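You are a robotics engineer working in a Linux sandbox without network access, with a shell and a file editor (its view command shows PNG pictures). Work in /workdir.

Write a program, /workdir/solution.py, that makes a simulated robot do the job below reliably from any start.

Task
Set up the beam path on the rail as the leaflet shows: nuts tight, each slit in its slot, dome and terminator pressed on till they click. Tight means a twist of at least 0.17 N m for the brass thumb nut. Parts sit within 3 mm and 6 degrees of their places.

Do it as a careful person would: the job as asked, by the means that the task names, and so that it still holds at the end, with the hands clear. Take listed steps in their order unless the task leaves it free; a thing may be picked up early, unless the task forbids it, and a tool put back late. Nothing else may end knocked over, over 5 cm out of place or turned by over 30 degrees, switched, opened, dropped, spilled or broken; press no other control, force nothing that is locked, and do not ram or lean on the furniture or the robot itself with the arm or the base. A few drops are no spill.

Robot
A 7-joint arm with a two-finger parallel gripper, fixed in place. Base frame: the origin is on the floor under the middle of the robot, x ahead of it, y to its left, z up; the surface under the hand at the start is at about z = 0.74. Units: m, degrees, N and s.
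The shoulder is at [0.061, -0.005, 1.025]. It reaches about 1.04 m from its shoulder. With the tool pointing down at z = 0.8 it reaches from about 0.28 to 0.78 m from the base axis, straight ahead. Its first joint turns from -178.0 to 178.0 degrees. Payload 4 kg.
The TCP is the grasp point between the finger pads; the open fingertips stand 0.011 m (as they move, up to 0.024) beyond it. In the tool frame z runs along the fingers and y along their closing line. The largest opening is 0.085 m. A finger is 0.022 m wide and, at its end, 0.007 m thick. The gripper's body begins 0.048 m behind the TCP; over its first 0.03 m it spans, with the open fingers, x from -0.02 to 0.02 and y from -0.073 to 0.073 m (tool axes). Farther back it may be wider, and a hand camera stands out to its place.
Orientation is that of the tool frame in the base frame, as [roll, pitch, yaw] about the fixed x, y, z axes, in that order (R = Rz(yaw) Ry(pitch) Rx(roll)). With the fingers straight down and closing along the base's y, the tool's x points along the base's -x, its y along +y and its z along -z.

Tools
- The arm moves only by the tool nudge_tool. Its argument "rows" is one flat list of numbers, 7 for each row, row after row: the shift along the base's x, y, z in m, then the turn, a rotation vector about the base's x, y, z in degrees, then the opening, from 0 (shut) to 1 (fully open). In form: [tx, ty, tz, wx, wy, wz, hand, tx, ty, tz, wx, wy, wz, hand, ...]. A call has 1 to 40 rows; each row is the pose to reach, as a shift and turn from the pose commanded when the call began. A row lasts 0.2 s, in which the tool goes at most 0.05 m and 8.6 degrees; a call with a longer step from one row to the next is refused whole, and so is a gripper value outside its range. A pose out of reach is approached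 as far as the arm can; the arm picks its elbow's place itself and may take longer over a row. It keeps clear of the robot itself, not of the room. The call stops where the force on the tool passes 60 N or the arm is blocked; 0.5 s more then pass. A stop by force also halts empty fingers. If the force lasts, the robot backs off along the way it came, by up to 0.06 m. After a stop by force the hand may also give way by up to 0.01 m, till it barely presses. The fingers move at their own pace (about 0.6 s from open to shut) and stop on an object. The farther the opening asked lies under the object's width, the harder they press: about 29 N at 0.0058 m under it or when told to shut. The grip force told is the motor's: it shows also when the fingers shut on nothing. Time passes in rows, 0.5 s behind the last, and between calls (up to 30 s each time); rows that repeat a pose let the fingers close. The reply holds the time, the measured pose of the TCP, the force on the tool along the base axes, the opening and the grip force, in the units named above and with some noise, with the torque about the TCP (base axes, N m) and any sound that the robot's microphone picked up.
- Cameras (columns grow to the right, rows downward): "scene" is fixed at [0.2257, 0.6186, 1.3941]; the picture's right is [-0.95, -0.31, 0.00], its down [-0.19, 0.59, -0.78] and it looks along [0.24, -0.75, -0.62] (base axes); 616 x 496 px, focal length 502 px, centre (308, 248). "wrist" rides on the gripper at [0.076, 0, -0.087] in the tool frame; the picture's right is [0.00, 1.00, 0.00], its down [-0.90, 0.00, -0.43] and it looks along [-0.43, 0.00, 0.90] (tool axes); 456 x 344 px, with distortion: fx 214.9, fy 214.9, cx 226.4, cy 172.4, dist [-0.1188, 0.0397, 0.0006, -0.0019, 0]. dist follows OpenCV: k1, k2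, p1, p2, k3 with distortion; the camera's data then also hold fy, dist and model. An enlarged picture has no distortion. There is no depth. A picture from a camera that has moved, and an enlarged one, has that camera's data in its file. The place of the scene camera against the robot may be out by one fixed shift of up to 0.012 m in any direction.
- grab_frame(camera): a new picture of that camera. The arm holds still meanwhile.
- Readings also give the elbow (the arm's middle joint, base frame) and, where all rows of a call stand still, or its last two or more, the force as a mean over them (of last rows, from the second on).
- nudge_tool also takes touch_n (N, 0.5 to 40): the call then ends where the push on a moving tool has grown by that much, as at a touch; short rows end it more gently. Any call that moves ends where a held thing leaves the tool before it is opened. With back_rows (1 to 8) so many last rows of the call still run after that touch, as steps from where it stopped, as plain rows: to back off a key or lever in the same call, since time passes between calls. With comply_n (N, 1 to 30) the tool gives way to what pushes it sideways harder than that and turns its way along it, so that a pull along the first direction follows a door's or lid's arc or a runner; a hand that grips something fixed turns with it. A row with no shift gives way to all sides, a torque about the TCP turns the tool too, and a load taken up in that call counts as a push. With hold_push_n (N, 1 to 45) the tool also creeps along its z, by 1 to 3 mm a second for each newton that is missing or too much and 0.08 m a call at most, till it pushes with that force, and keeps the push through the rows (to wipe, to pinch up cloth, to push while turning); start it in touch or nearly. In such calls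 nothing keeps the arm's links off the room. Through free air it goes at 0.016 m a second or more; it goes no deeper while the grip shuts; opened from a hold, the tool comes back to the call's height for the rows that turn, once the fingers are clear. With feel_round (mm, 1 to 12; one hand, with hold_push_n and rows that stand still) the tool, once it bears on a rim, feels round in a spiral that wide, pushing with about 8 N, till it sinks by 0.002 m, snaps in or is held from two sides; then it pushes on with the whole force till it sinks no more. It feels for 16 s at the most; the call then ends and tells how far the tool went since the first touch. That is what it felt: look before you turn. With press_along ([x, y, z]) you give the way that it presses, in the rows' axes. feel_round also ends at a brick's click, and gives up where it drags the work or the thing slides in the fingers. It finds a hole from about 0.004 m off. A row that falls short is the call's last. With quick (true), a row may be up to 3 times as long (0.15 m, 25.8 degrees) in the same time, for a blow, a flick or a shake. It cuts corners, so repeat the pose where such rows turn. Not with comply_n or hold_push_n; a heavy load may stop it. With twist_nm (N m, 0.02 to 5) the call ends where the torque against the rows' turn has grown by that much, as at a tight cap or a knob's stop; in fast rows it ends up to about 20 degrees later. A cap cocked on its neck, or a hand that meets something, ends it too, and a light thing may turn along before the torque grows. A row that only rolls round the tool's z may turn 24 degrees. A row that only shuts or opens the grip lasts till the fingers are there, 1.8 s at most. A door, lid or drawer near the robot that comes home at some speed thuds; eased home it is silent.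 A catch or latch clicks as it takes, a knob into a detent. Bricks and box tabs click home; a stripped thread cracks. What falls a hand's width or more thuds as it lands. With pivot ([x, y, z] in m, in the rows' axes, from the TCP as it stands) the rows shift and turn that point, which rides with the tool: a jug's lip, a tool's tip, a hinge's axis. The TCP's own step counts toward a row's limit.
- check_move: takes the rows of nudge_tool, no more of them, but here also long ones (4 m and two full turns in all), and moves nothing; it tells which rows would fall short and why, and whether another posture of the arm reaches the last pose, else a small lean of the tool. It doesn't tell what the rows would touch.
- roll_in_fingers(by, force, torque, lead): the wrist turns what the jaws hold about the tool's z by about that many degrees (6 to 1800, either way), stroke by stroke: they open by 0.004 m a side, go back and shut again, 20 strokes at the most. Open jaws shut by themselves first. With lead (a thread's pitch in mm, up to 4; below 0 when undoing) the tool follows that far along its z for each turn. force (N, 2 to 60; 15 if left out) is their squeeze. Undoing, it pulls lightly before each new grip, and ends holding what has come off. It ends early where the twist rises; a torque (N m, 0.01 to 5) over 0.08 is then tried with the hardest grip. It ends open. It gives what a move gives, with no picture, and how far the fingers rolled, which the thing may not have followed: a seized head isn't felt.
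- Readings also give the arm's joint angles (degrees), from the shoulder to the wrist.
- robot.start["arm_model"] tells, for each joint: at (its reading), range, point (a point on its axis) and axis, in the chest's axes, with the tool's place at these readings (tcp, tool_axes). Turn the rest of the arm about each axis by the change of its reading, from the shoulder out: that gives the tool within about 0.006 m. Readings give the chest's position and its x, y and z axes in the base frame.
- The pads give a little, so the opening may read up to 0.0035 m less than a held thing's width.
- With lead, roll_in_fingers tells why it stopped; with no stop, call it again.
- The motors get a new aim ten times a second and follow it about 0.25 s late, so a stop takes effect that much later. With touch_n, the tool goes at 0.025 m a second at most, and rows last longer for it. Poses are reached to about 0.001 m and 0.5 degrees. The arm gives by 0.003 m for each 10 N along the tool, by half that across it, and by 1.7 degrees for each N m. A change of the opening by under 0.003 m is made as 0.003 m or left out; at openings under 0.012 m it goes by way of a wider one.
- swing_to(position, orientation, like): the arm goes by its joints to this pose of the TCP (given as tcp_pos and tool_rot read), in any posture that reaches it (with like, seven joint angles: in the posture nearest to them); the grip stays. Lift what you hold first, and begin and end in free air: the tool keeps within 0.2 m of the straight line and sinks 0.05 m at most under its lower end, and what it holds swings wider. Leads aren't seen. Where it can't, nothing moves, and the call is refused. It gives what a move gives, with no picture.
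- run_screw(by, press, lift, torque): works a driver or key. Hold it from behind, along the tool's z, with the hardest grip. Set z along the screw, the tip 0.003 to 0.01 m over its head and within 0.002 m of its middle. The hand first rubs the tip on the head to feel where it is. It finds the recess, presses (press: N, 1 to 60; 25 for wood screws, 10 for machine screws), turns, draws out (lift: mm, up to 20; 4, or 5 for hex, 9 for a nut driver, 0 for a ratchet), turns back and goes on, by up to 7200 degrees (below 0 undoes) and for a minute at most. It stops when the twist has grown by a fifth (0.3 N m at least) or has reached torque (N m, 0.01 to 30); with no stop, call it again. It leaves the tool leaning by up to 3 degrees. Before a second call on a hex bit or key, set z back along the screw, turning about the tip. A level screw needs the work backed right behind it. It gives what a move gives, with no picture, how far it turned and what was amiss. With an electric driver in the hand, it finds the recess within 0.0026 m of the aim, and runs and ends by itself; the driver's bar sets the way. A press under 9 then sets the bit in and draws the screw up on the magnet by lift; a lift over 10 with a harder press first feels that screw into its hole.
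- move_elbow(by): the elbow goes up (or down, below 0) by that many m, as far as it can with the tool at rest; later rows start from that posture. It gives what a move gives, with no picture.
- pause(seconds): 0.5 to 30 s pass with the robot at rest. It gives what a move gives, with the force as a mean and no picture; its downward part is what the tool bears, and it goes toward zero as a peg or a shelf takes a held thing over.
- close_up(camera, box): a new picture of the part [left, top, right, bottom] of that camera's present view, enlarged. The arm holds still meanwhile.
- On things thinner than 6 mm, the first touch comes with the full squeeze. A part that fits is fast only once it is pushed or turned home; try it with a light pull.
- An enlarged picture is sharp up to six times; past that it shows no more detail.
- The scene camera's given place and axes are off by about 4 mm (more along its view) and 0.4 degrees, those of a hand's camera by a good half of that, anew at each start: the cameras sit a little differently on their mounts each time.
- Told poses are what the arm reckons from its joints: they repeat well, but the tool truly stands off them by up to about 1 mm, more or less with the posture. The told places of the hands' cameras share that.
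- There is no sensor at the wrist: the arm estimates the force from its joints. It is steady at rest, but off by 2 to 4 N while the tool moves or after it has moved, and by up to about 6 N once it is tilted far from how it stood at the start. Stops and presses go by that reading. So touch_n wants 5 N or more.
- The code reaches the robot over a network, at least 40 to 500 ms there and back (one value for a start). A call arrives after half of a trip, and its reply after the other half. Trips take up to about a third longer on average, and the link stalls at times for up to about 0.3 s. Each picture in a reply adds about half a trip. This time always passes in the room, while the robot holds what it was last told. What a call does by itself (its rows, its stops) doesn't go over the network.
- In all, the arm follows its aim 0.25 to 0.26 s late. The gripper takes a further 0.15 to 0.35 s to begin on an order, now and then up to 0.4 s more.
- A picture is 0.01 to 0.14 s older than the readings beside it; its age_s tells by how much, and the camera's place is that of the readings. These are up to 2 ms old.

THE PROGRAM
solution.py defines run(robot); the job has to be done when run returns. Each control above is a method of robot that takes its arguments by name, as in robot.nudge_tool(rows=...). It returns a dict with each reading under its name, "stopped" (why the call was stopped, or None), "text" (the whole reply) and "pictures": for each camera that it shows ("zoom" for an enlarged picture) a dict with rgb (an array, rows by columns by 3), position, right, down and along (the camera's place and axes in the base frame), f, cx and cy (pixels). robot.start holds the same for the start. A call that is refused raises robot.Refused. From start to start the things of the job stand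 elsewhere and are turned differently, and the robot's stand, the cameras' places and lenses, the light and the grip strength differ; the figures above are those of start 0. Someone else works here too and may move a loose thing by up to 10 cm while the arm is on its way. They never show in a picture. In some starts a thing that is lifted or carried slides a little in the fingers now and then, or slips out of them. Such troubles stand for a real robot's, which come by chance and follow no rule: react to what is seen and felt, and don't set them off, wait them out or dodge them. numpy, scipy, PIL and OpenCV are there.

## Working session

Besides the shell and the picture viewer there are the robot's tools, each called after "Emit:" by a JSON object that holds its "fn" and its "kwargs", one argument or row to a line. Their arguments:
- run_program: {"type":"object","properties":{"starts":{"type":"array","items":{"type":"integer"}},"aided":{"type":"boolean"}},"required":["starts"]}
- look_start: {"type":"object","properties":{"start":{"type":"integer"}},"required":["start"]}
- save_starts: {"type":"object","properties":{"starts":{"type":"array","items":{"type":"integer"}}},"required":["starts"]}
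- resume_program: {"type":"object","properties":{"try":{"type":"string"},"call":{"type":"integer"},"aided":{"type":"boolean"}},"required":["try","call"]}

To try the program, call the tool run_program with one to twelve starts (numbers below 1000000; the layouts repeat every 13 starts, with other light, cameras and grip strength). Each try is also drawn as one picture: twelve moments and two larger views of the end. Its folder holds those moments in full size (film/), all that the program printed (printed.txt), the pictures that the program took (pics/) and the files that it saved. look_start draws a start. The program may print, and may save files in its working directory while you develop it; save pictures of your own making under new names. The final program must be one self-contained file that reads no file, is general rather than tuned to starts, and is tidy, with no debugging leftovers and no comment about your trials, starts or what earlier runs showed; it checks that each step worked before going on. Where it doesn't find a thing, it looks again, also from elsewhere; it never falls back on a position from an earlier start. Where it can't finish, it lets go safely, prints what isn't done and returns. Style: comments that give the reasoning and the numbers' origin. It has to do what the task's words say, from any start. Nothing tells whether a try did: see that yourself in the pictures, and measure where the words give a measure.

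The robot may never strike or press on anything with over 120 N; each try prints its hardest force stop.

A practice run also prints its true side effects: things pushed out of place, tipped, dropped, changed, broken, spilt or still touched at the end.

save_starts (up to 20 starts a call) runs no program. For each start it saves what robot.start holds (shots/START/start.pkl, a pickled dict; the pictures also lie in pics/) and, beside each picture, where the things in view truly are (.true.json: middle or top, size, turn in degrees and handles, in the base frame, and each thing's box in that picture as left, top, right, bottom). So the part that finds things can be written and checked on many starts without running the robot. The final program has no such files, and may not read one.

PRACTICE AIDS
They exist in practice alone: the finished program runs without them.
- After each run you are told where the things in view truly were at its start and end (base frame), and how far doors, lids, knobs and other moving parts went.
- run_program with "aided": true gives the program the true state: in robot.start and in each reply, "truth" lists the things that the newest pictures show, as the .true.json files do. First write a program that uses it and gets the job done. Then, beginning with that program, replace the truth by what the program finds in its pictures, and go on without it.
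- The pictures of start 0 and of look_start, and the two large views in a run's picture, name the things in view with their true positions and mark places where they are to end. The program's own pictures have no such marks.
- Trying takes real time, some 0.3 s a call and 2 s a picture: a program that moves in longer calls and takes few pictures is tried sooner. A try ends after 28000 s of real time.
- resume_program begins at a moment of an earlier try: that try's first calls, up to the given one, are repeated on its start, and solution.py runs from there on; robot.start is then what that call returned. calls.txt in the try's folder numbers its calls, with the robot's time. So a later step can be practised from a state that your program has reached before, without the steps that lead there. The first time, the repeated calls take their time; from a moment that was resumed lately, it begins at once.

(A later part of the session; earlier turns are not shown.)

```bash
cd /workdir; cat dev/src/c_view.py dev/src/d_find.py
```

```text
# ------------------------------------------------------------------ pictures and edge fitting

def camera_pose(picture):
    return pose(picture["position"], np.c_[picture["right"], picture["down"], picture["along"]])


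class Mount:
    """How a camera truly sits against its told pose (in its own frame), and how it sees the table."""

    def __init__(self, metres, degrees):
        self.error, self.table_colour = np.eye(4), np.full(3, 165.0)
        self.spread = np.r_[[metres] * 3, [np.radians(degrees)] * 3]


class View:
    """One picture as a pinhole image, with the things that ride in front of the lens.

    Pictures from one station share one shift: the error of the arm's told pose there.
    """

    def __init__(self, picture, mount, hand=(), shift=None):
        self.mount, self.hand, self.shift = mount, list(hand), np.zeros(3) if shift is None else shift
        self.told = camera_pose(picture)
        # The told centre counts from the picture's corner; OpenCV counts from the first pixel's middle.
        self.f, self.c = float(picture["f"]), np.array([picture["cx"], picture["cy"]]) - 0.5
        self.rgb = np.ascontiguousarray(picture["rgb"])
        self.size = np.array(self.rgb.shape[1::-1])
        self.dist = picture.get("dist")
        if self.dist is not None:
            K = np.array([[self.f, 0, self.c[0]], [0, picture.get("fy", self.f), self.c[1]], [0, 0, 1]])
            self.rgb = cv2.undistort(self.rgb, K, np.asarray(self.dist, float))
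        self._gradient, self._colours = None, {}

    @property
    def T(self):
        return shifted(self.told @ self.mount.error, self.shift)

    @property
    def eye(self):
        return self.T[:3, 3]

    def project(self, points):
        T = self.T
        q = (np.asarray(points) - T[:3, 3]) @ T[:3, :3]
        return q[..., :2] / np.maximum(q[..., 2:], 1e-3) * self.f + self.c

    def rays(self, pixels):
        xy = (np.asarray(pixels, float) - self.c) / self.f
        return unit(np.concatenate([xy, np.ones(xy.shape[:-1] + (1,))], -1)) @ self.T[:3, :3].T

    def on_level(self, pixels, z):
        rays = self.rays(pixels)
        return self.eye + rays * (z - self.eye[2]) / np.minimum(rays[..., 2:], -1e-3)

    def inside(self, pixels, border=2):
        return np.all((pixels >= border) & (pixels <= self.size - 1 - border), -1)

    def pixel_size(self, point):
        return abs((point - self.eye) @ self.T[:3, 2]) / self.f

    def may_show(self, thing):
        middle, corner = self.rays([self.size / 2, (0, 0)])
        to_thing = thing.centre - self.eye
        half_width = np.degrees(np.arcsin(min(1.0, thing.shape.radius / np.linalg.norm(to_thing))))
        return half_width >= 90 or angle_between(middle, to_thing) < half_width + 1.2 * angle_between(middle, corner)

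    def shows(self, point, border=0.0):
        point = np.asarray(point)
        return bool(self.inside(self.project(point), border / self.pixel_size(point))
                    and not hidden_by(self.hand, point[None], self.eye)[0])

    @property
    def gradient(self):
        if self._gradient is None:
            smooth = cv2.GaussianBlur(self.rgb.astype(np.float32), (0, 0), 0.8)
            self._gradient = [cv2.Sobel(smooth, cv2.CV_32F, *d, scale=0.125) for d in ((1, 0), (0, 1))]
        return self._gradient

    def edge_strength(self, pixels, normals):
        """Colour change across a line at these pixels, less the change along it (levels a pixel)."""
        gx, gy = (sample(g, pixels) for g in self.gradient)
        nx, ny = normals[..., :1], normals[..., 1:]
        across, along = gx * nx + gy * ny, gy * nx - gx * ny
        return np.sqrt(np.maximum(np.mean(across * across - along * along, -1), 0))

    def covered_by(self, things, margin=0):
        """Mask of the pixels that these things cover, widened by a margin in pixels."""
        mask = np.zeros(self.rgb.shape[:2], np.uint8)
        for thing in things:
            for _, corners in thing.shape.solids:
                corners = apply(thing.T, corners)
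                if ((corners - self.eye) @ self.T[:3, 2]).min() > 0.005:
                    cv2.fillConvexPoly(mask, cv2.convexHull(np.round(self.project(corners)).astype(np.int32)), 1)
        return cv2.dilate(mask, np.ones((2 * margin + 1,) * 2, np.uint8)) > 0

    def colour(self, name):
        """How well each pixel fits a named colour, 0 to 1; "clear" marks what the hand doesn't cover."""
        if not self._colours:
            # Balancing on the table (a faintly green grey) takes out the light's and camera's cast.
            gain = np.float32([0.60, 0.62, 0.61] / self.mount.table_colour)
            self._colours["rgb"] = cv2.GaussianBlur(self.rgb.astype(np.float32), (0, 0), 0.9) * gain
            self._colours["hsv"] = cv2.cvtColor(self._colours["rgb"], cv2.COLOR_RGB2HSV)
            self._colours["clear"] = np.float32(~self.covered_by(self.hand, 2))
        if name not in self._colours:
            fits = colour_fit(name, self._colours["rgb"], self._colours["hsv"])
            self._colours[name] = np.float32(fits * self._colours["clear"])
        return self._colours[name]


# Hue (degrees) and saturation ranges, read off balanced pictures of the parts. The dome is "amber".
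HUES = {"pink": (331, 351, 0.19, 0.48), "red": (354, 371, 0.42, 1.1), "orange": (13, 25, 0.45, 1.1),
        "amber": (25, 35, 0.48, 1.1), "brass": (35, 44.5, 0.34, 0.84), "yellow": (42.5, 50, 0.64, 1.1),
        "green": (108, 148, 0.3, 1.1), "teal": (165, 200, 0.3, 1.1), "blue": (212, 234, 0.42, 1.1),
        "purple": (252, 282, 0.25, 1.1), "cream": (36, 62, 0.085, 0.26), "navy": (197, 229, 0.11, 0.33)}


def within(values, low, high, soft):
    return np.clip(np.minimum(values - low, high - values) / soft + 0.5, 0, 1)


def colour_fit(name, rgb, hsv):
    hue, saturation, value = np.moveaxis(hsv, -1, 0)
    if name == "dark":                      # the table's value is 0.62
        return within(value, -1, 0.27, 0.12) * within(saturation * value, -1, 0.06, 0.04)
    if name == "grey":
        return within(saturation * value, -1, 0.15, 0.06)
    if name == "white":                     # ivory: warmer than the table, paler than the tray
        red, green, blue = np.moveaxis(cv2.GaussianBlur(rgb, (0, 0), 1.2) + 1e-3, -1, 0)
        return within(red / green, 0.988, 1.07, 0.016) * within(blue / green, 0.92, 0.995, 0.025) * within(value, 0.48, 9, 0.36)
    if name == "bright":                    # bare metal, which may mirror anything pale
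        return within(saturation * value, -1, 0.15, 0.06) * within(value, 0.36, 9, 0.2)
    if name == "table":
        return within(saturation, -1, 0.1, 0.03) * within(value, 0.48, 0.74, 0.06)
    if name == "bore":
        return within(value, -1, 0.36, 0.2)
    low, high, pale, strong = HUES[name]
    fits = within(wrapped(hue - (low + high) / 2), (low - high) / 2, (high - low) / 2, 2.5)
    fits = fits * within(saturation, pale, strong, min(pale / 2, 0.1)) * within(value, 0.1, 9, 0.08)
    if name == "brass":                     # where it glares, red clips and the hue turns to lemon
        fits = np.maximum(fits, within(hue, 42, 72, 3) * within(saturation, 0.25, 0.64, 0.08) * within(value, 0.72, 9, 0.1))
    return fits


def sample(image, pixels):
    """Bilinear samples of an image at pixel positions of any array shape."""
    flat = np.asarray(pixels, np.float32).reshape(-1, 2)
    rows = -(-len(flat) // 256)
    padded = np.zeros((max(rows, 1) * 256, 2), np.float32)
    padded[:len(flat)] = flat
    values = cv2.remap(image, padded.reshape(-1, 256, 2), None, cv2.INTER_LINEAR, borderMode=cv2.BORDER_REPLICATE)
    return values.reshape((-1,) + image.shape[2:])[:len(flat)].reshape(np.shape(pixels)[:-1] + image.shape[2:])


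def saturate(strength):
    """0 to 1: an edge of 3 levels a pixel stands clear of the cameras' grain (about 1)."""
    return strength ** 2 / (strength ** 2 + 9.0)


class Trace:
    """The edges of a thing that one view shows, and where the picture has them."""

    def __init__(self, thing, view, others=(), most=500):
        self.thing, self.view, shape = thing, view, thing.shape
        self.index = np.zeros(0, int)
        if not view.may_show(thing):
            return
        index, _ = shape.visible_edges(thing.local(view.eye))
        points = apply(thing.T, shape.points[index])
        seen = view.inside(view.project(points), 4)
        index, points = index[seen], points[seen]
        stride = max(1, len(index) // most)
        index, points = index[::stride], points[::stride]
        hidden = hidden_by(others, points, view.eye, 0.4 * MM) | hidden_by(view.hand, points, view.eye)
        self.index = index[~hidden]
        self.stride = stride

    def place(self):
        shape, T = self.thing.shape, self.thing.T
        self.points = apply(T, shape.points[self.index])
        self.pixels = self.view.project(self.points)
        step = self.view.project(self.points + 1e-4 * shape.tangents[self.index] @ T[:3, :3].T) - self.pixels
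        self.scale = self.view.pixel_size(self.points.mean(0))
        self.normals = unit(step[:, ::-1] * [1, -1])
        # An edge counts by the length (mm) that it has in the picture, so one seen end-on hardly counts.
        self.length = shape.length[self.index] * self.stride * np.linalg.norm(step, axis=1) * self.scale / 1e-4

    def measure(self, reach):
        """Offsets (pixels) to the likeliest edge within reach (m) of each sample, and their weights."""
        self.place()
        reach = max(reach / self.scale, 1.3)
        steps = np.arange(-math.ceil(2 * reach) - 1, math.ceil(2 * reach) + 2.0)
        line = self.pixels[:, None] + steps[:, None] * self.normals[:, None]
        g = self.view.edge_strength(line, self.normals[:, None]) * self.view.inside(line, 1)
        left, mid, right = g[:, :-2], g[:, 1:-1], g[:, 2:]
        peak = (mid > left) & (mid >= right)
        offset = steps[1:-1] + np.clip(0.5 * (left - right) / np.minimum(left - 2 * mid + right, -1e-6), -0.5, 0.5)
        nearness = np.exp(-0.5 * (offset / reach) ** 2)
        best = np.argmax(peak * saturate(mid) * (mid + 1) ** 0.3 * nearness, 1)
        rows = np.arange(len(best))
        self.offset = offset[rows, best]
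        self.found = (peak * saturate(mid) * nearness)[rows, best]
        self.reach = reach


def traces_of(thing, views, others=(), most=500):
    others = [o for o in others if o is not thing]
    return [t for t in (Trace(thing, view, others, most) for view in views) if len(t.index) >= 6]


def edge_support(thing, views, others=(), reach=0.35 * MM):
    """The share of the thing's expected edges that the pictures do show, and their length in mm."""
    found = total = 0.0
    for trace in traces_of(thing, views, others):
        trace.measure(reach)
        found, total = found + trace.found @ trace.length, total + trace.length.sum()
    return found / max(total, 1e-9), total


class Tether:
    """Holds a thing to its present pose in a fit, by standard deviations (mm, degrees) along and
    about the axes of a frame; unless given, these are the base's axes through the thing's middle."""

    def __init__(self, thing, shift, degrees, frame=None):
        self.thing, self.prior = thing, thing.T.copy()
        T = inverse(pose(thing.centre) if frame is None else frame) @ thing.T
        R = T[:3, :3]
        moves = np.block([[R, np.cross(T[:3, 3], R.T).T], [np.zeros((3, 3)), R]])
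        moves /= np.r_[np.broadcast_to(shift, 3) * MM, np.radians(np.broadcast_to(degrees, 3))][:, None]
        self.stiffness = moves.T @ moves


def fit(tethers, views, reaches, others=(), mounts=(), most=500):
    """Move tethered things (and camera mounts) till their edges lie on the pictures' edges.

    Robust Gauss-Newton, two steps for each search reach (mm). The arm's told pose errs by some
    tenths of a millimetre with the posture, so while a mount is fitted, every station that
    pictures were taken from may shift by that much as well.
    """
    things = [tether.thing for tether in tethers]
    stations = list({id(view.shift): view.shift for view in views}.values()) if mounts else []
    first_mount, first_station = 6 * len(things), 6 * (len(things) + len(mounts))
    size = first_station + 3 * len(stations)
    stiffness = linalg.block_diag(*[t.stiffness for t in tethers], *[np.diag(m.spread ** -2.0) for m in mounts],
                                  *[np.eye(3) / (0.4 * MM) ** 2] * len(stations))
    for reach in reaches:
        traces = [(k, trace) for k, thing in enumerate(things)
                  for trace in traces_of(thing, views, list(others) + list(things), most)]
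        for _ in range(2):
            away = [to_twist(inverse(t.prior) @ t.thing.T) for t in tethers]
            away = np.concatenate(away + [to_twist(m.error) for m in mounts] + stations)
            H, b = stiffness.copy(), -stiffness @ away
            for k, trace in traces:
                trace.measure(reach * MM)
                view, T = trace.view, trace.view.T
                q = (trace.points - T[:3, 3]) @ T[:3, :3]
                n = trace.normals
                in_camera = np.c_[n, -np.sum(n * q[:, :2], 1) / q[:, 2]] * (view.f / q[:, 2:])
                in_base = in_camera @ T[:3, :3].T
                in_thing = in_base @ things[k].T[:3, :3]
                J = np.zeros((len(q), size))
                J[:, 6 * k:6 * k + 6] = np.c_[in_thing, np.cross(things[k].shape.points[trace.index], in_thing)]
                if view.mount in mounts:
                    i = first_mount + 6 * list(mounts).index(view.mount)
                    J[:, i:i + 6] = -np.c_[in_camera, np.cross(q, in_camera)]
                    i = first_station + 3 * [id(s) for s in stations].index(id(view.shift))
                    J[:, i:i + 3] = -in_base
                # Errors along an edge go together: 4 mm count as one reading, a picture as 15 at most.
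                weight = trace.found * trace.length / 4.0
                weight = weight / (1 + weight.sum() / 15.0) / (0.6 * trace.reach) ** 2
                H += J.T @ (J * weight[:, None])
                b += J.T @ (weight * trace.offset)
            step = np.linalg.solve(H, b)
            for k, thing in enumerate(things):
                thing.T = thing.T @ from_twist(step[6 * k:6 * k + 6])
            for k, mount in enumerate(mounts):
                mount.error = mount.error @ from_twist(step[first_mount + 6 * k:first_mount + 6 * k + 6])
            for k, shift in enumerate(stations):
                shift += step[first_station + 3 * k:first_station + 3 * k + 3]

# ------------------------------------------------------------------ finding the small parts

# The colour that gives each kind of part away, and how much each colour counts in a fit.
MARK = {"nut": "brass", "powder": "pink", "dome": "amber", "terminator": "dark"}
COLOUR_WEIGHT = {"grey": 0.15, "bore": 1.0}


def level_picture(view, image, xs, ys, z):
    """An image of the view, redrawn as a map of the level z (rows along y, columns along x)."""
< truncated lines 290-302 >
...iew.shift), []).append(view)
    return list(groups.values())


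class Votes:
    """A grid of points over the table, each with how well the stations agree on its colour."""

    def __init__(self, views, low, high, step=2.5 * MM):
        self.stations, self.step = by_station(views), step
        self.xs, self.ys = (np.arange(low[i], high[i], step) for i in (0, 1))
        self.zs = np.arange(low[2], high[2], 2 * step)
        self.points = np.stack(np.meshgrid(self.zs, self.ys, self.xs, indexing="ij")[::-1], -1)
        self.seen_by = self._sum("clear")

    def _sum(self, colour):
        return np.array([sum(np.max([level_picture(v, v.colour(colour), self.xs, self.ys, z) for v in group], 0)
                             for group in self.stations) for z in self.zs])

    def peaks(self, colour, known, most):
        """The best separate spots of a colour that lie in none of the known things."""
        # Squaring favours what all stations agree on over the streak that one leaves along its rays.
        votes = (self._sum(colour) / np.maximum(self.seen_by, 2)) ** 2
        for thing in known:
            near = (votes > 0.02) & (np.linalg.norm(self.points - thing.centre, axis=-1) < thing.shape.radius + 0.004)
            votes[near] *= thing.distance(self.points[near]) > 1.5 * MM
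        blobs = ndimage.gaussian_filter(votes, (0.8, 1.6, 1.6), mode="constant")
        if colour in ("dark", "white"):     # the floor and the leaflet have these too, but in sheets
            blobs -= 1.2 * ndimage.gaussian_filter(votes, (0.8, 6, 6), mode="nearest")
        found = []
        while len(found) < most and blobs.max() > 0.04:
            spot = self.points.reshape(-1, 3)[blobs.argmax()]
            blobs[np.linalg.norm(self.points - spot, axis=-1) < 0.017] = 0
            for _ in range(3):
                near = np.linalg.norm(self.points - spot, axis=-1) < 0.014
                spot = np.average(self.points[near], 0, votes[near] + 1e-9)
            found.append(spot)
        return found


def directions(count):
    """Evenly spread unit vectors, from straight up to straight down."""
    z = np.linspace(1, -1, count)
    a = np.arange(count) * np.pi * (3 - 5 ** 0.5)
    return np.c_[np.sqrt(1 - z * z) * np.cos(a), np.sqrt(1 - z * z) * np.sin(a), z]


@functools.cache
def attitudes(round_about_z):
    """All the ways that a part may lie, some 15 degrees apart; slits are alike after half a turn."""
    rolls = [turn(UP, a) for a in ([0] if round_about_z else range(0, 180, 15))]
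    return np.array([rotation_between(UP, d) @ roll for d in directions(180) for roll in rolls])


def closest_views(views, point, radius):
    """From each station the picture that shows the most round a point; the sharper one if several do."""
    best = []
    for group in by_station(views):
        def merit(view):
            room = np.minimum(view.project(point), view.size - view.project(point)).min() * view.pixel_size(point)
            return min(room, radius) - view.pixel_size(point)
        view = max(group, key=merit)
        if view.inside(view.project(point)):
            best.append(view)
    return best


def colour_match(shape, R, p, views, others=()):
    """How well the surface's colours show in the pictures, for many poses (R, p) at once."""
    got, asked = np.zeros(len(R)), np.full(len(R), 1e-6)
    for colour in set(shape.skin_colours):
        index = np.flatnonzero(shape.skin_colours == colour)
        stride = 1 + len(index) // 50
        index = index[::stride]
        points = np.einsum("kij,nj->kni", R, shape.skin[index]) + p[:, None]
        normals = np.einsum("kij,nj->kni", R, shape.skin_normals[index])
        for view in views:
            pixels = view.project(points)
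            weight = np.maximum(normals @ unit(view.eye - p[0]), 0) * stride * COLOUR_WEIGHT.get(colour, 1.0)
            weight *= sample(view.colour("clear"), pixels) * view.inside(pixels, 0)
            if others:
                weight *= ~hidden_by(others, points.reshape(-1, 3), view.eye, 0.5 * MM).reshape(weight.shape)
            got += np.sum(weight * sample(view.colour(colour), pixels), 1)
            asked += weight.sum(1)
    return got / asked


def sunk(shape, R, p, solid_things):
    """How deep (m) each pose lies in the table or in other things."""
    probes = shape.skin[::1 + len(shape.skin) // 60]
    points = np.einsum("kij,nj->kni", R, probes) + p[:, None]
    depth = TABLE - points[..., 2].min(1)
    for thing in solid_things:
        if thing.distance(p[:1])[0] < 3 * shape.radius:
            inside = thing.shape.depth_in(thing.local(points.reshape(-1, 3)))
            depth = np.maximum(depth, inside.reshape(len(R), -1).max(1))
    return np.maximum(depth, 0)


def likeness(thing, views, others):
    """0 to 1: how well edges and colours together bear a pose out."""
    others = [o for o in others if o is not thing and o.distance(thing.centre[None])[0] < 0.08]
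    R, p = thing.T[None, :3, :3], thing.T[None, :3, 3]
    support, length = edge_support(thing, views, others, 0.45 * MM)
    colours = colour_match(thing.shape, R, p, views, others)[0]
    return float(support * colours * length / (length + 30) * np.exp(-(sunk(thing.shape, R, p, others)[0] / 0.004) ** 2))


def mark_of(kind):
    """The middle of a part's telling colour."""
    return SHAPES[kind].skin[SHAPES[kind].skin_colours == MARK.get(kind, kind)].mean(0)


def best_pose(kind, spot, views, others):
    """The part whose telling colour lies at a spot, in its likeliest pose."""
    shape, mark, views = SHAPES[kind], mark_of(kind), closest_views(views, spot, 0.03)
    others = [o for o in others if o.distance(spot[None])[0] < 0.08]
    rng = np.random.default_rng(0)

    def merit(R, at):
        p = at - R @ mark
        return colour_match(shape, R, p, views) - sunk(shape, R, p, others) / 0.025

    def distinct(R, scores, most, degrees):
        kept = []
        for k in np.argsort(-scores):
            same = R[kept, :, 2] @ R[k, :, 2] > math.cos(math.radians(degrees))
            if not shape.round:
                same &= np.abs(R[kept, :, 0] @ R[k, :, 0]) > math.cos(math.radians(degrees))
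            if not same.any():
                kept.append(k)
                if len(kept) == most:
                    break
        return kept

    # Colours sort the attitudes, a random walk improves the best ones, and the edges decide.
    R = attitudes(shape.round)
    R = R[distinct(R, merit(R, np.tile(spot, (len(R), 1))), 24, 25)]
    at, rows = np.tile(spot, (len(R), 1)), np.arange(len(R))
    for size in (1, 0.8, 0.6, 0.4, 0.3):
        steps = rng.normal(size=(len(R), 24, 6)) * size
        steps[:, 0] = 0
        tried_R = Rotation.from_rotvec(0.12 * steps[..., 3:].reshape(-1, 3)).as_matrix() @ np.repeat(R, 24, 0)
        tried_at = (at[:, None] + 1.8 * MM * steps[..., :3]).reshape(-1, 3)
        scores = merit(tried_R, tried_at)
        best = scores.reshape(-1, 24).argmax(1) + 24 * rows
        R, at, scores = tried_R[best], tried_at[best], scores[best]
    results = []
    for k in distinct(R, scores, 8, 25):
        thing = Thing(kind, shape, pose(at[k] - R[k] @ mark, R[k]))
        fit([Tether(thing, 3, 12)], views, (2.0, 1.2, 0.7), others, most=150)
        results.append((likeness(thing, views, others), thing))
    _, thing = max(results, key=lambda result: result[0])
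    fit([Tether(thing, 2, 8)], views, (1.0, 0.6, 0.4), others)
    thing.likeness = likeness(thing, views, others)
    return thing


# ------------------------------------------------------------------ finding what stands upright

class Maps:
    """The pictures redrawn as maps of levels over the table, in which templates are slid about."""

    WAYS = 8                                # directions that edges are sorted into

    def __init__(self, views, low, high, step):
        self.stations, self.step = by_station(views), step
        self.xs, self.ys = (np.arange(low[i], high[i], step) for i in (0, 1))
        self.smooth, self.maps = {}, {}

    def _drawn(self, group, image_of, z):
        """One station's pictures on one level, and where they show anything."""
        drawn, shown = 0, np.zeros((len(self.ys), len(self.xs)), np.float32)
        for view in sorted(group, key=lambda v: v.f):
            clear = level_picture(view, view.colour("clear"), self.xs, self.ys, z) > 0.99
            level = level_picture(view, image_of(view), self.xs, self.ys, z)
            drawn, shown = np.where(clear.reshape(clear.shape + (1,) * (level.ndim - 2)), level, drawn), np.maximum(shown, clear)
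        return drawn, cv2.erode(shown, np.ones((3, 3)))

    def _smooth(self, view):
        if view not in self.smooth:
            sigma = max(0.35 * self.step * view.f / (view.eye[2] - TABLE), 0.3)
            self.smooth[view] = cv2.GaussianBlur(view.rgb.astype(np.float32), (0, 0), sigma)
        return self.smooth[view]

    def _edges(self, level):
        gx, gy = (cv2.Sobel(level, cv2.CV_32F, *d, scale=0.125) for d in ((1, 0), (0, 1)))
        even, mixed = np.mean(gy * gy - gx * gx, -1), -2 * np.mean(gx * gy, -1)
        ways = np.arange(self.WAYS) * 2 * np.pi / self.WAYS
        both = np.hypot(even, mixed) + 1e-6
        return np.float32([saturate(np.sqrt(both) / 1.5) * np.maximum((even * np.cos(a) + mixed * np.sin(a)) / both, 0) ** 2
                           for a in ways])

    def get(self, what, level):
        """The map of a colour or of "edges" at a level (counted in steps); 0.2 where nothing is seen."""
        if (what, level) not in self.maps:
            total, count = 0.2 * 0.1, 0.1
            for group in self.stations:
                image_of = self._smooth if what == "edges" else lambda view: view.colour(what)
                drawn, shown = self._drawn(group, image_of, TABLE + level * self.step)
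                total, count = total + shown * (self._edges(drawn) if what == "edges" else drawn), count + shown
            self.maps[what, level] = np.float32(total / count)
        return self.maps[what, level]

    def search(self, shape, z, most):
        """The best poses of a shape standing at height z, by its level edges and its top's colours."""
        eye = shape.centre + [0, 0, 5.0]
        edges, _ = shape.visible_edges(eye)
        edges = edges[np.abs(shape.tangents[edges, 2]) < 0.9]
        rng = np.random.default_rng(0)
        edges = rng.choice(edges, min(110, len(edges)), False, shape.length[edges] / shape.length[edges].sum())
        top = np.flatnonzero((shape.skin_normals[:, 2] > 0.4) & ~shape.hides(shape.skin, eye))
        top = rng.choice(top, min(50, len(top)), False)
        points = np.vstack([shape.points[edges], shape.skin[top]])
        levels = np.round((points[:, 2] + z - TABLE) / self.step).astype(int)
        pad = int(np.abs(points).max() * 1.5 / self.step) + 2
        kinds = ["edges"] * len(edges) + list(shape.skin_colours[top])
        maps = {key: np.pad(m, [(0, 0)] * (m.ndim - 2) + [(pad, pad)] * 2, constant_values=0.2)
                for key in set(zip(kinds, levels)) for m in [self.get(*key)]}
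        rows, columns = len(self.ys), len(self.xs)
        best, best_yaw = np.zeros((rows, columns), np.float32), np.zeros((rows, columns))
        for yaw in np.linspace(0, 360, int(np.clip(4.5 * shape.radius / self.step, 60, 150)), endpoint=False):
            offsets = np.round(points @ turn(UP, yaw).T / self.step).astype(int) + pad
            ways = np.round((heading(shape.tangents[edges]) + yaw) / 180 * self.WAYS).astype(int) % self.WAYS
            sums = np.zeros((2, rows, columns), np.float32)
            for k, (i, j, _) in enumerate(offsets):
                layer = maps[kinds[k], levels[k]]
                sums[int(k >= len(edges))] += (layer[ways[k]] if k < len(edges) else layer)[j:j + rows, i:i + columns]
            score = sums[0] / len(edges) * (sums[1] / len(top) + 0.1)
            best_yaw[score > best] = yaw
            best = np.maximum(best, score)
        peaks = np.argwhere(best == cv2.dilate(best, np.ones((7, 7))))
        peaks = sorted(peaks, key=lambda peak: -best[tuple(peak)])[:most]
        return [flat_pose(self.xs[i], self.ys[j], z, best_yaw[j, i]) for j, i in peaks]


def find_upright(kind, maps, views, heights, others, tilt=0.01, rest=np.eye(4)):
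    """A thing at its likeliest place, standing (or lying as rest says) at one of these heights."""
    shape, results = Shape.joined([(SHAPES[kind], rest)]), []
    for z in heights:
        for T in maps.search(shape, z, 3):
            for flip in (0, 180):           # outlines are often alike after half a turn
                thing = Thing(kind, SHAPES[kind], T @ pose(shape.centre) @ flat_pose(0, 0, 0, flip) @ pose(-shape.centre) @ rest)
                near = closest_views(views, thing.centre, shape.radius) or views
                fit([Tether(thing, (10, 10, tilt), (tilt, tilt, 5))], near, np.array([1.5, 1, 0.6, 0.4]) * maps.step / MM, others, most=250)
                thing.likeness = likeness(thing, near, others)
                results.append(thing)
    return max(results, key=lambda thing: thing.likeness)


def find_large(kind, maps, views, others):
    """A carrier or the screen: standing on the bench, a tray or the rail, or else fallen over."""
    best = None
    for rest in [np.eye(4)] + [rest for rest, _ in rests(kind) if rest[2, 2] < 0.99]:
        thing = find_upright(kind, maps, views, TABLE + np.array([8, 0, RAIL_HEIGHT]) * MM, others, 3, rest)
        near = closest_views(views, thing.centre, thing.shape.radius) or views
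        fit([Tether(thing, 2, 3)], near, (1.2, 0.8, 0.6, 0.45), others)
        thing.likeness = likeness(thing, near, others)
        best = thing if best is None or thing.likeness > best.likeness else best
        if best.likeness > (0.3 if kind == "screen" else 0.43):
            break
    return best


@functools.cache
def rests(kind):
    """The ways that a part can rest on the level z = 0, with the angle that would tip it: the most upright first."""
    shape, found = SHAPES[kind], {}
    weights = [ConvexHull(corners).volume for _, corners in shape.solids]
    middle = np.average([(corners.min(0) + corners.max(0)) / 2 for _, corners in shape.solids], 0, weights)
    for plane in np.unique(ConvexHull(shape.corners).equations.round(5), axis=0):
        R = rotation_between(plane[:3], -UP)
        corners = (shape.corners - middle) @ R.T
        height = -corners[:, 2].min()
        face = corners[corners[:, 2] < 0.05 * MM - height, :2]
        margin = -ConvexHull(face, qhull_options="QJ").equations[:, 2].max() if len(face) > 2 else 0
        way = tuple(np.round([plane[2]] if shape.round else [plane[2], *np.abs(plane[:2])] if kind in WINDOWS else plane[:3], 1))
        if margin > 0.04 * height and way not in found:
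            found[way] = pose(height * UP - R @ middle, R), np.degrees(np.arctan2(margin, height))
    return sorted(found.values(), key=lambda rest: -rest[0][2, 2])
```

```bash
cd /workdir; sed -n 1,25p dev/src/d_find.py; cat dev/src/e_arm.py
```

```text
# ------------------------------------------------------------------ finding the small parts

# The colour that gives each kind of part away, and how much each colour counts in a fit.
MARK = {"nut": "brass", "powder": "pink", "dome": "amber", "terminator": "dark"}
COLOUR_WEIGHT = {"grey": 0.15, "bore": 1.0}


def level_picture(view, image, xs, ys, z):
    """An image of the view, redrawn as a map of the level z (rows along y, columns along x)."""
    T = view.T
    K = np.array([[view.f, 0, view.c[0]], [0, view.f, view.c[1]], [0, 0, 1]])
    grid = np.c_[[xs[1] - xs[0], 0, 0], [0, ys[1] - ys[0], 0], np.array([xs[0], ys[0], z]) - T[:3, 3]]
    H = K @ T[:3, :3].T @ grid
    level = cv2.warpPerspective(image, H, (len(xs), len(ys)), flags=cv2.INTER_LINEAR | cv2.WARP_INVERSE_MAP)
    level[H[2, 0] * np.arange(len(xs)) + H[2, 1] * np.arange(len(ys))[:, None] + H[2, 2] < 0.02] = 0
    return level


def by_station(views):
    groups = {}
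    for view in views:
        groups.setdefault(id(view.shift), []).append(view)
    return list(groups.values())


# ------------------------------------------------------------------ the arm

# Lengths from robot.start["arm_model"]; the joints' ranges are j4 <= 145, |j6| <= 117, |j7| <= 175.
SHOULDER, UPPER_ARM, FOREARM, WRIST_TO_TCP = np.array([0.06, 0.0, 1.025]), 0.4208, 0.3143, 0.3095
DOWN = np.diag([-1.0, 1.0, -1.0])
WIDE_OPEN = 85.0


class Trouble(Exception):
    """A step went wrong in a way that a fresh look and another try may mend."""


class Slipped(Trouble):
    pass


def posture(tool):
    """Joint angles for tool poses with the elbow straight over the line from shoulder to wrist, and that line."""
    x, z = tool[..., :3, 0], tool[..., :3, 2]
    wrist = tool[..., :3, 3] - WRIST_TO_TCP * z - SHOULDER
    span = np.linalg.norm(wrist, axis=-1)

    def corner(a, b, opposite):
        return np.arccos(np.clip((a * a + b * b - opposite * opposite) / (2 * a * b), -1, 1))

    def dot(a, b):
        return np.sum(a * b, -1)

    j2 = np.arccos(wrist[..., 2] / span) - corner(UPPER_ARM, span, FOREARM)
    j4 = np.pi - corner(UPPER_ARM, FOREARM, span)
    out = unit(wrist * [1, 1, 0])
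    side = np.cross(UP, out)
    forearm = out * np.sin(j2 + j4)[..., None] + UP * np.cos(j2 + j4)[..., None]
    under = dot(z, np.cross(side, forearm))
    bend = np.where(under < 0, -1.0, 1.0)
    x_at_zero = np.cross(z, unit(np.cross(forearm, z))) * bend[..., None]
    joints = [np.arctan2(out[..., 1], out[..., 0]), j2, 0 * j2, j4, np.arctan2(-bend * dot(z, side), bend * under),
              bend * np.arccos(np.clip(dot(forearm, z), -1, 1)), np.arctan2(dot(np.cross(x, x_at_zero), z), dot(x, x_at_zero))]
    return np.degrees(np.stack(joints, -1)), wrist


def wrist_roll(joints):
    """The last joint's angle; where the wrist is nearly straight, joint 5 turns about the same axis."""
    return wrapped(joints[..., 6] + joints[..., 4] * np.clip((40 - np.abs(joints[..., 5])) / 20, 0, 1))


def strain(tool, most_roll=150):
    """A cost for tool poses: 0 where the arm is at ease, rising near its limits, infinite past them."""
    joints, wrist = posture(tool)
    span, out, bend = np.linalg.norm(wrist, axis=-1), np.hypot(wrist[..., 0], wrist[..., 1]), joints[..., 5]
    cost = 0.5 * np.clip((25 - bend) / 20, 0, 1.5) ** 2
    for value, easy, limit in ((span, 0.69, 0.727), (span, 0.31, 0.262), (out, 0.23, 0.16), (np.abs(bend), 100, 114),
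                               (np.abs(wrist_roll(joints)), 90, most_roll)):
        excess = np.maximum((value - easy) / (limit - easy), 0)
        cost = cost + np.where(excess > 1, np.inf, 2 * excess ** 2)
    return cost


def leaning(lean, yaw):
    """The tool's axes: pointing down, turned by yaw (degrees), then leaned by a rotation vector (radians)."""
    return Rotation.from_rotvec(lean).as_matrix() @ turn(UP, yaw) @ DOWN


def leg(start, goal, step, degrees, long_way=False, eased=True):
    """Tool poses along a straight line, at most a step (m) and some degrees apart. Lean and yaw change
    evenly, so that the hand never tips farther than at the ends; long_way takes the yaw the other way round."""
    leans = [rotation_between(-UP, T[:3, 2]) for T in (start, goal)]
    yaws = [heading((lean.T @ T[:3, :3] @ DOWN)[:, 0]) for lean, T in zip(leans, (start, goal))]
    leans = Rotation.from_matrix(leans).as_rotvec()
    spin = wrapped(yaws[1] - yaws[0])
    spin -= math.copysign(360, spin) * long_way
    way, tip = goal[:3, 3] - start[:3, 3], leans[1] - leans[0]
    count = max(np.linalg.norm(way) / step, (abs(spin) + np.degrees(np.linalg.norm(tip))) / degrees)
    s = np.linspace(0, 1, math.ceil(count * (1.5 if eased else 1) + 1e-6) + 1)[1:]
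    return [pose(start[:3, 3] + k * way, leaning(leans[0] + k * tip, yaws[0] + k * spin))
            for k in (s * s * (3 - 2 * s) if eased else s)]


class Arm:
    """The robot's controls, in terms of tool poses and openings in mm."""

    def __init__(self, robot):
        self.robot, self.asked = robot, WIDE_OPEN
        self.held, self.grip = None, 0.0            # the thing in the fingers, posed in the tool frame, and its width
        self._read(robot.start)
        self.aim = self.tool                        # the pose last asked for, from which rows count

    def _read(self, reply):
        self.tool = pose(reply["tcp_pos"], Rotation.from_euler("xyz", reply["tool_rot"], degrees=True).as_matrix())
        self.opening, self.joints = reply["grip_width"] / MM, np.array(reply["joint angles"])
        self.elbow = np.array(reply["elbow"])
        self.force, self.stopped, self.text = np.array(reply["force"]), reply.get("stopped"), reply.get("text", "")

    def call(self, name, **arguments):
        try:
            reply = getattr(self.robot, name)(**arguments)
        except self.robot.Refused as refusal:
            raise Trouble(f"{name} was refused: {refusal}") from None
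        if "tcp_pos" in reply:
            self._read(reply)
        if self.held and self.opening < self.grip - 4:
            raise Slipped(f"the {self.held.name} part slipped out")
        return reply

    @property
    def hand(self):
        return hand_at(self.tool, self.opening)

    @property
    def load(self):
        """What the fingers hold, posed in the base frame."""
        return self.held.at(self.tool @ self.held.T)

    def follow(self, poses, **stops):
        """A row for each pose. Tells whether a stop ended the move early."""
        poses = list(poses)
        while poses:
            rows, start = [], self.aim
            while poses and len(rows) < 40 and not (rows and np.linalg.norm(rows[-1][3:6]) > 160):
                end = poses.pop(0)
                rows.append(np.r_[(end - start)[:3, 3], Rotation.from_matrix(end[:3, :3] @ start[:3, :3].T).as_rotvec(degrees=True),
                                  self.asked / WIDE_OPEN])
            try:
                self.call("nudge_tool", rows=np.round(rows, 5).ravel().tolist(), **stops)
            except Trouble:
                self.aim = self.tool
                raise
            if self.stopped:
                self.aim = self.tool
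                return True
            # Each move misses its aim anew by some 0.35 mm, so only a lasting miss is worth heeding.
            self.aim = end @ from_twist(0.2 * to_twist(inverse(end) @ self.tool)) if np.abs(self.force).max() < 7 else end
        return False

    def move(self, *legs):
        """Go through free air along lists of poses, with a halt at each corner that the lag would cut."""
        poses = [T for poses in legs for T in poses + poses[-1:]]
        if self.follow(poses[:-1]):
            raise Trouble(f"the arm was stopped on its way: {self.stopped}")
        distance, degrees = apart(self.tool, poses[-1])
        if distance > 0.008 or degrees > 3:
            raise Trouble("the arm fell short of its aim")

    def line(self, goal, step=0.025):
        self.move(leg(self.aim, goal, step, 6))

    def feel(self, goal, newtons=8, step=1.5 * MM):
        """Creep towards a pose; tells whether a touch came first. The stop acts 0.25 s late and the arm
        gives 0.3 mm a newton, so rows of 1.5 mm add some 6 N to the touch."""
        return self.follow(leg(self.aim, goal, step, 2, eased=False), touch_n=newtons)

    def fingers(self, opening):
        self.asked = float(np.clip(opening, 0, WIDE_OPEN))
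        self.follow([self.aim])

    def swing(self, goal):
        self.call("swing_to", position=goal[:3, 3].tolist(), like=posture(goal)[0].tolist(),
                  orientation=Rotation.from_matrix(goal[:3, :3]).as_euler("xyz", degrees=True).tolist())
        self.aim = self.tool
        if self.stopped:
            raise Trouble(f"the arm was stopped in a swing: {self.stopped}")

    def raise_elbow(self):
        """Rows let the elbow wander aside, while strain() reckons with it on top."""
        sag = SHOULDER[2] + UPPER_ARM * math.cos(math.radians(posture(self.tool)[0][1])) - self.elbow[2]
        if sag > 0.015:
            self.call("move_elbow", by=sag + 0.02)
            log("  elbow", sag, self.joints)  # dev

    def travel(self, goal, room, opening=None):
        """Go up, across and down to a pose, no higher than it takes to clear the room's things."""
        opening = self.asked if opening is None else opening
        legs = route(self.aim, goal, max(self.opening, 0 if self.held else opening), self.held, room)
        if legs is None:
            raise Trouble("no free way leads to the next pose")
        legs = [leg(start, end, 0.03 if self.held else 0.04, 7.5, long_way) for start, end, long_way in legs]
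        if opening != self.asked and len(legs[0]) > 1:      # the fingers change only once they are clear
            self.move(legs.pop(0))
        self.asked = opening
        self.move(*legs)
        self.raise_elbow()


def route(start, goal, opening, held, room, margin=0.015):
    """Legs (start, end, long_way) of a free way between two tool poses, or None."""

    def gap(tool):
        least = room.gap(hand_at(tool, opening), margin)
        return room.gap(held.at(tool @ held.T), least) if held else least

    def lowest(tool):
        bodies = [hand_at(tool, opening)] + ([held.at(tool @ held.T)] if held else [])
        return min(apply(body.T, body.shape.corners)[:, 2].min() for body in bodies)

    def free(a, b, long_way, least, floor=TABLE):
        poses = leg(a, b, 0.02, 10, long_way, eased=False)
        rolls = wrist_roll(posture(np.array([a] + poses))[0])
        return (np.isfinite(strain(np.array(poses), 168)).all() and np.abs(np.diff(rolls)).max() < 150
                and all(lowest(T) >= floor and gap(T) >= least for T in poses))

    def lifted(tool, z):
        """The pose at height z, or as near to that as the arm reaches."""
        for height in np.arange(z, tool[2, 3], -0.01):
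            if np.isfinite(strain(shifted(tool, (height - tool[2, 3]) * UP), 168)):
                return shifted(tool, (height - tool[2, 3]) * UP)
        return tool

    # Loose things may have been moved unseen, so a long way keeps above the tallest of them (78 mm).
    floor = TABLE + 0.085 * (np.linalg.norm((goal - start)[:2, 3]) > 0.06)
    near_start, near_goal = gap(start) - 1.5 * MM, gap(goal) - 1.5 * MM
    for by_middle in (False, True):
        for z in np.arange(min(start[2, 3], goal[2, 3]), 1.25, 0.02):
            stops = [lifted(start, z), lifted(goal, z)]
            if by_middle:                   # round the base, or in from the edge of the reach
                middle = (start + goal)[:3, 3] / 2
                stops.insert(1, pose(unit(middle * [1, 1, 0]) * 0.5 + z * UP, leaning((0, 0, 0), heading(middle) + 180)))
            across = [next(((a, b, way) for way in (False, True) if free(a, b, way, margin, floor)), None)
                      for a, b in zip(stops, stops[1:])] if min(map(gap, stops)) >= margin else [None]
            if None not in across and free(start, stops[0], False, near_start) and free(stops[-1], goal, False, near_goal):
                return [(start, stops[0], False)] + across + [(stops[-1], goal, False)]
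    return None


class Room:
    """The table and the things on it, for clearance checks."""

    def __init__(self, things):
        self.things = list(things)
        self.points = [apply(thing.T, thing.shape.probes) for thing in self.things]
        self.centres = np.array([thing.centre for thing in self.things]).reshape(-1, 3)
        self.radii = np.array([thing.shape.radius for thing in self.things])

    def gap(self, body, most):
        """The least distance (m) between a body and the room, if that is under most."""
        probes = apply(body.T, body.shape.probes)
        low, high = probes.min(0), probes.max(0)
        most = min(most, low[2] - TABLE)
        away = np.linalg.norm(self.centres - np.clip(self.centres, low, high), axis=1) - self.radii
        near = np.flatnonzero(away < max(most, 0))
        if len(near):
            most = body.shape.gap(body.local(np.vstack([self.points[k] for k in near])), most)
        for k in near[self.radii[near] > 0.04]:     # a corner can get between the samples of a wide face
            most = self.things[k].shape.gap(self.things[k].local(probes), most)
        return most
```

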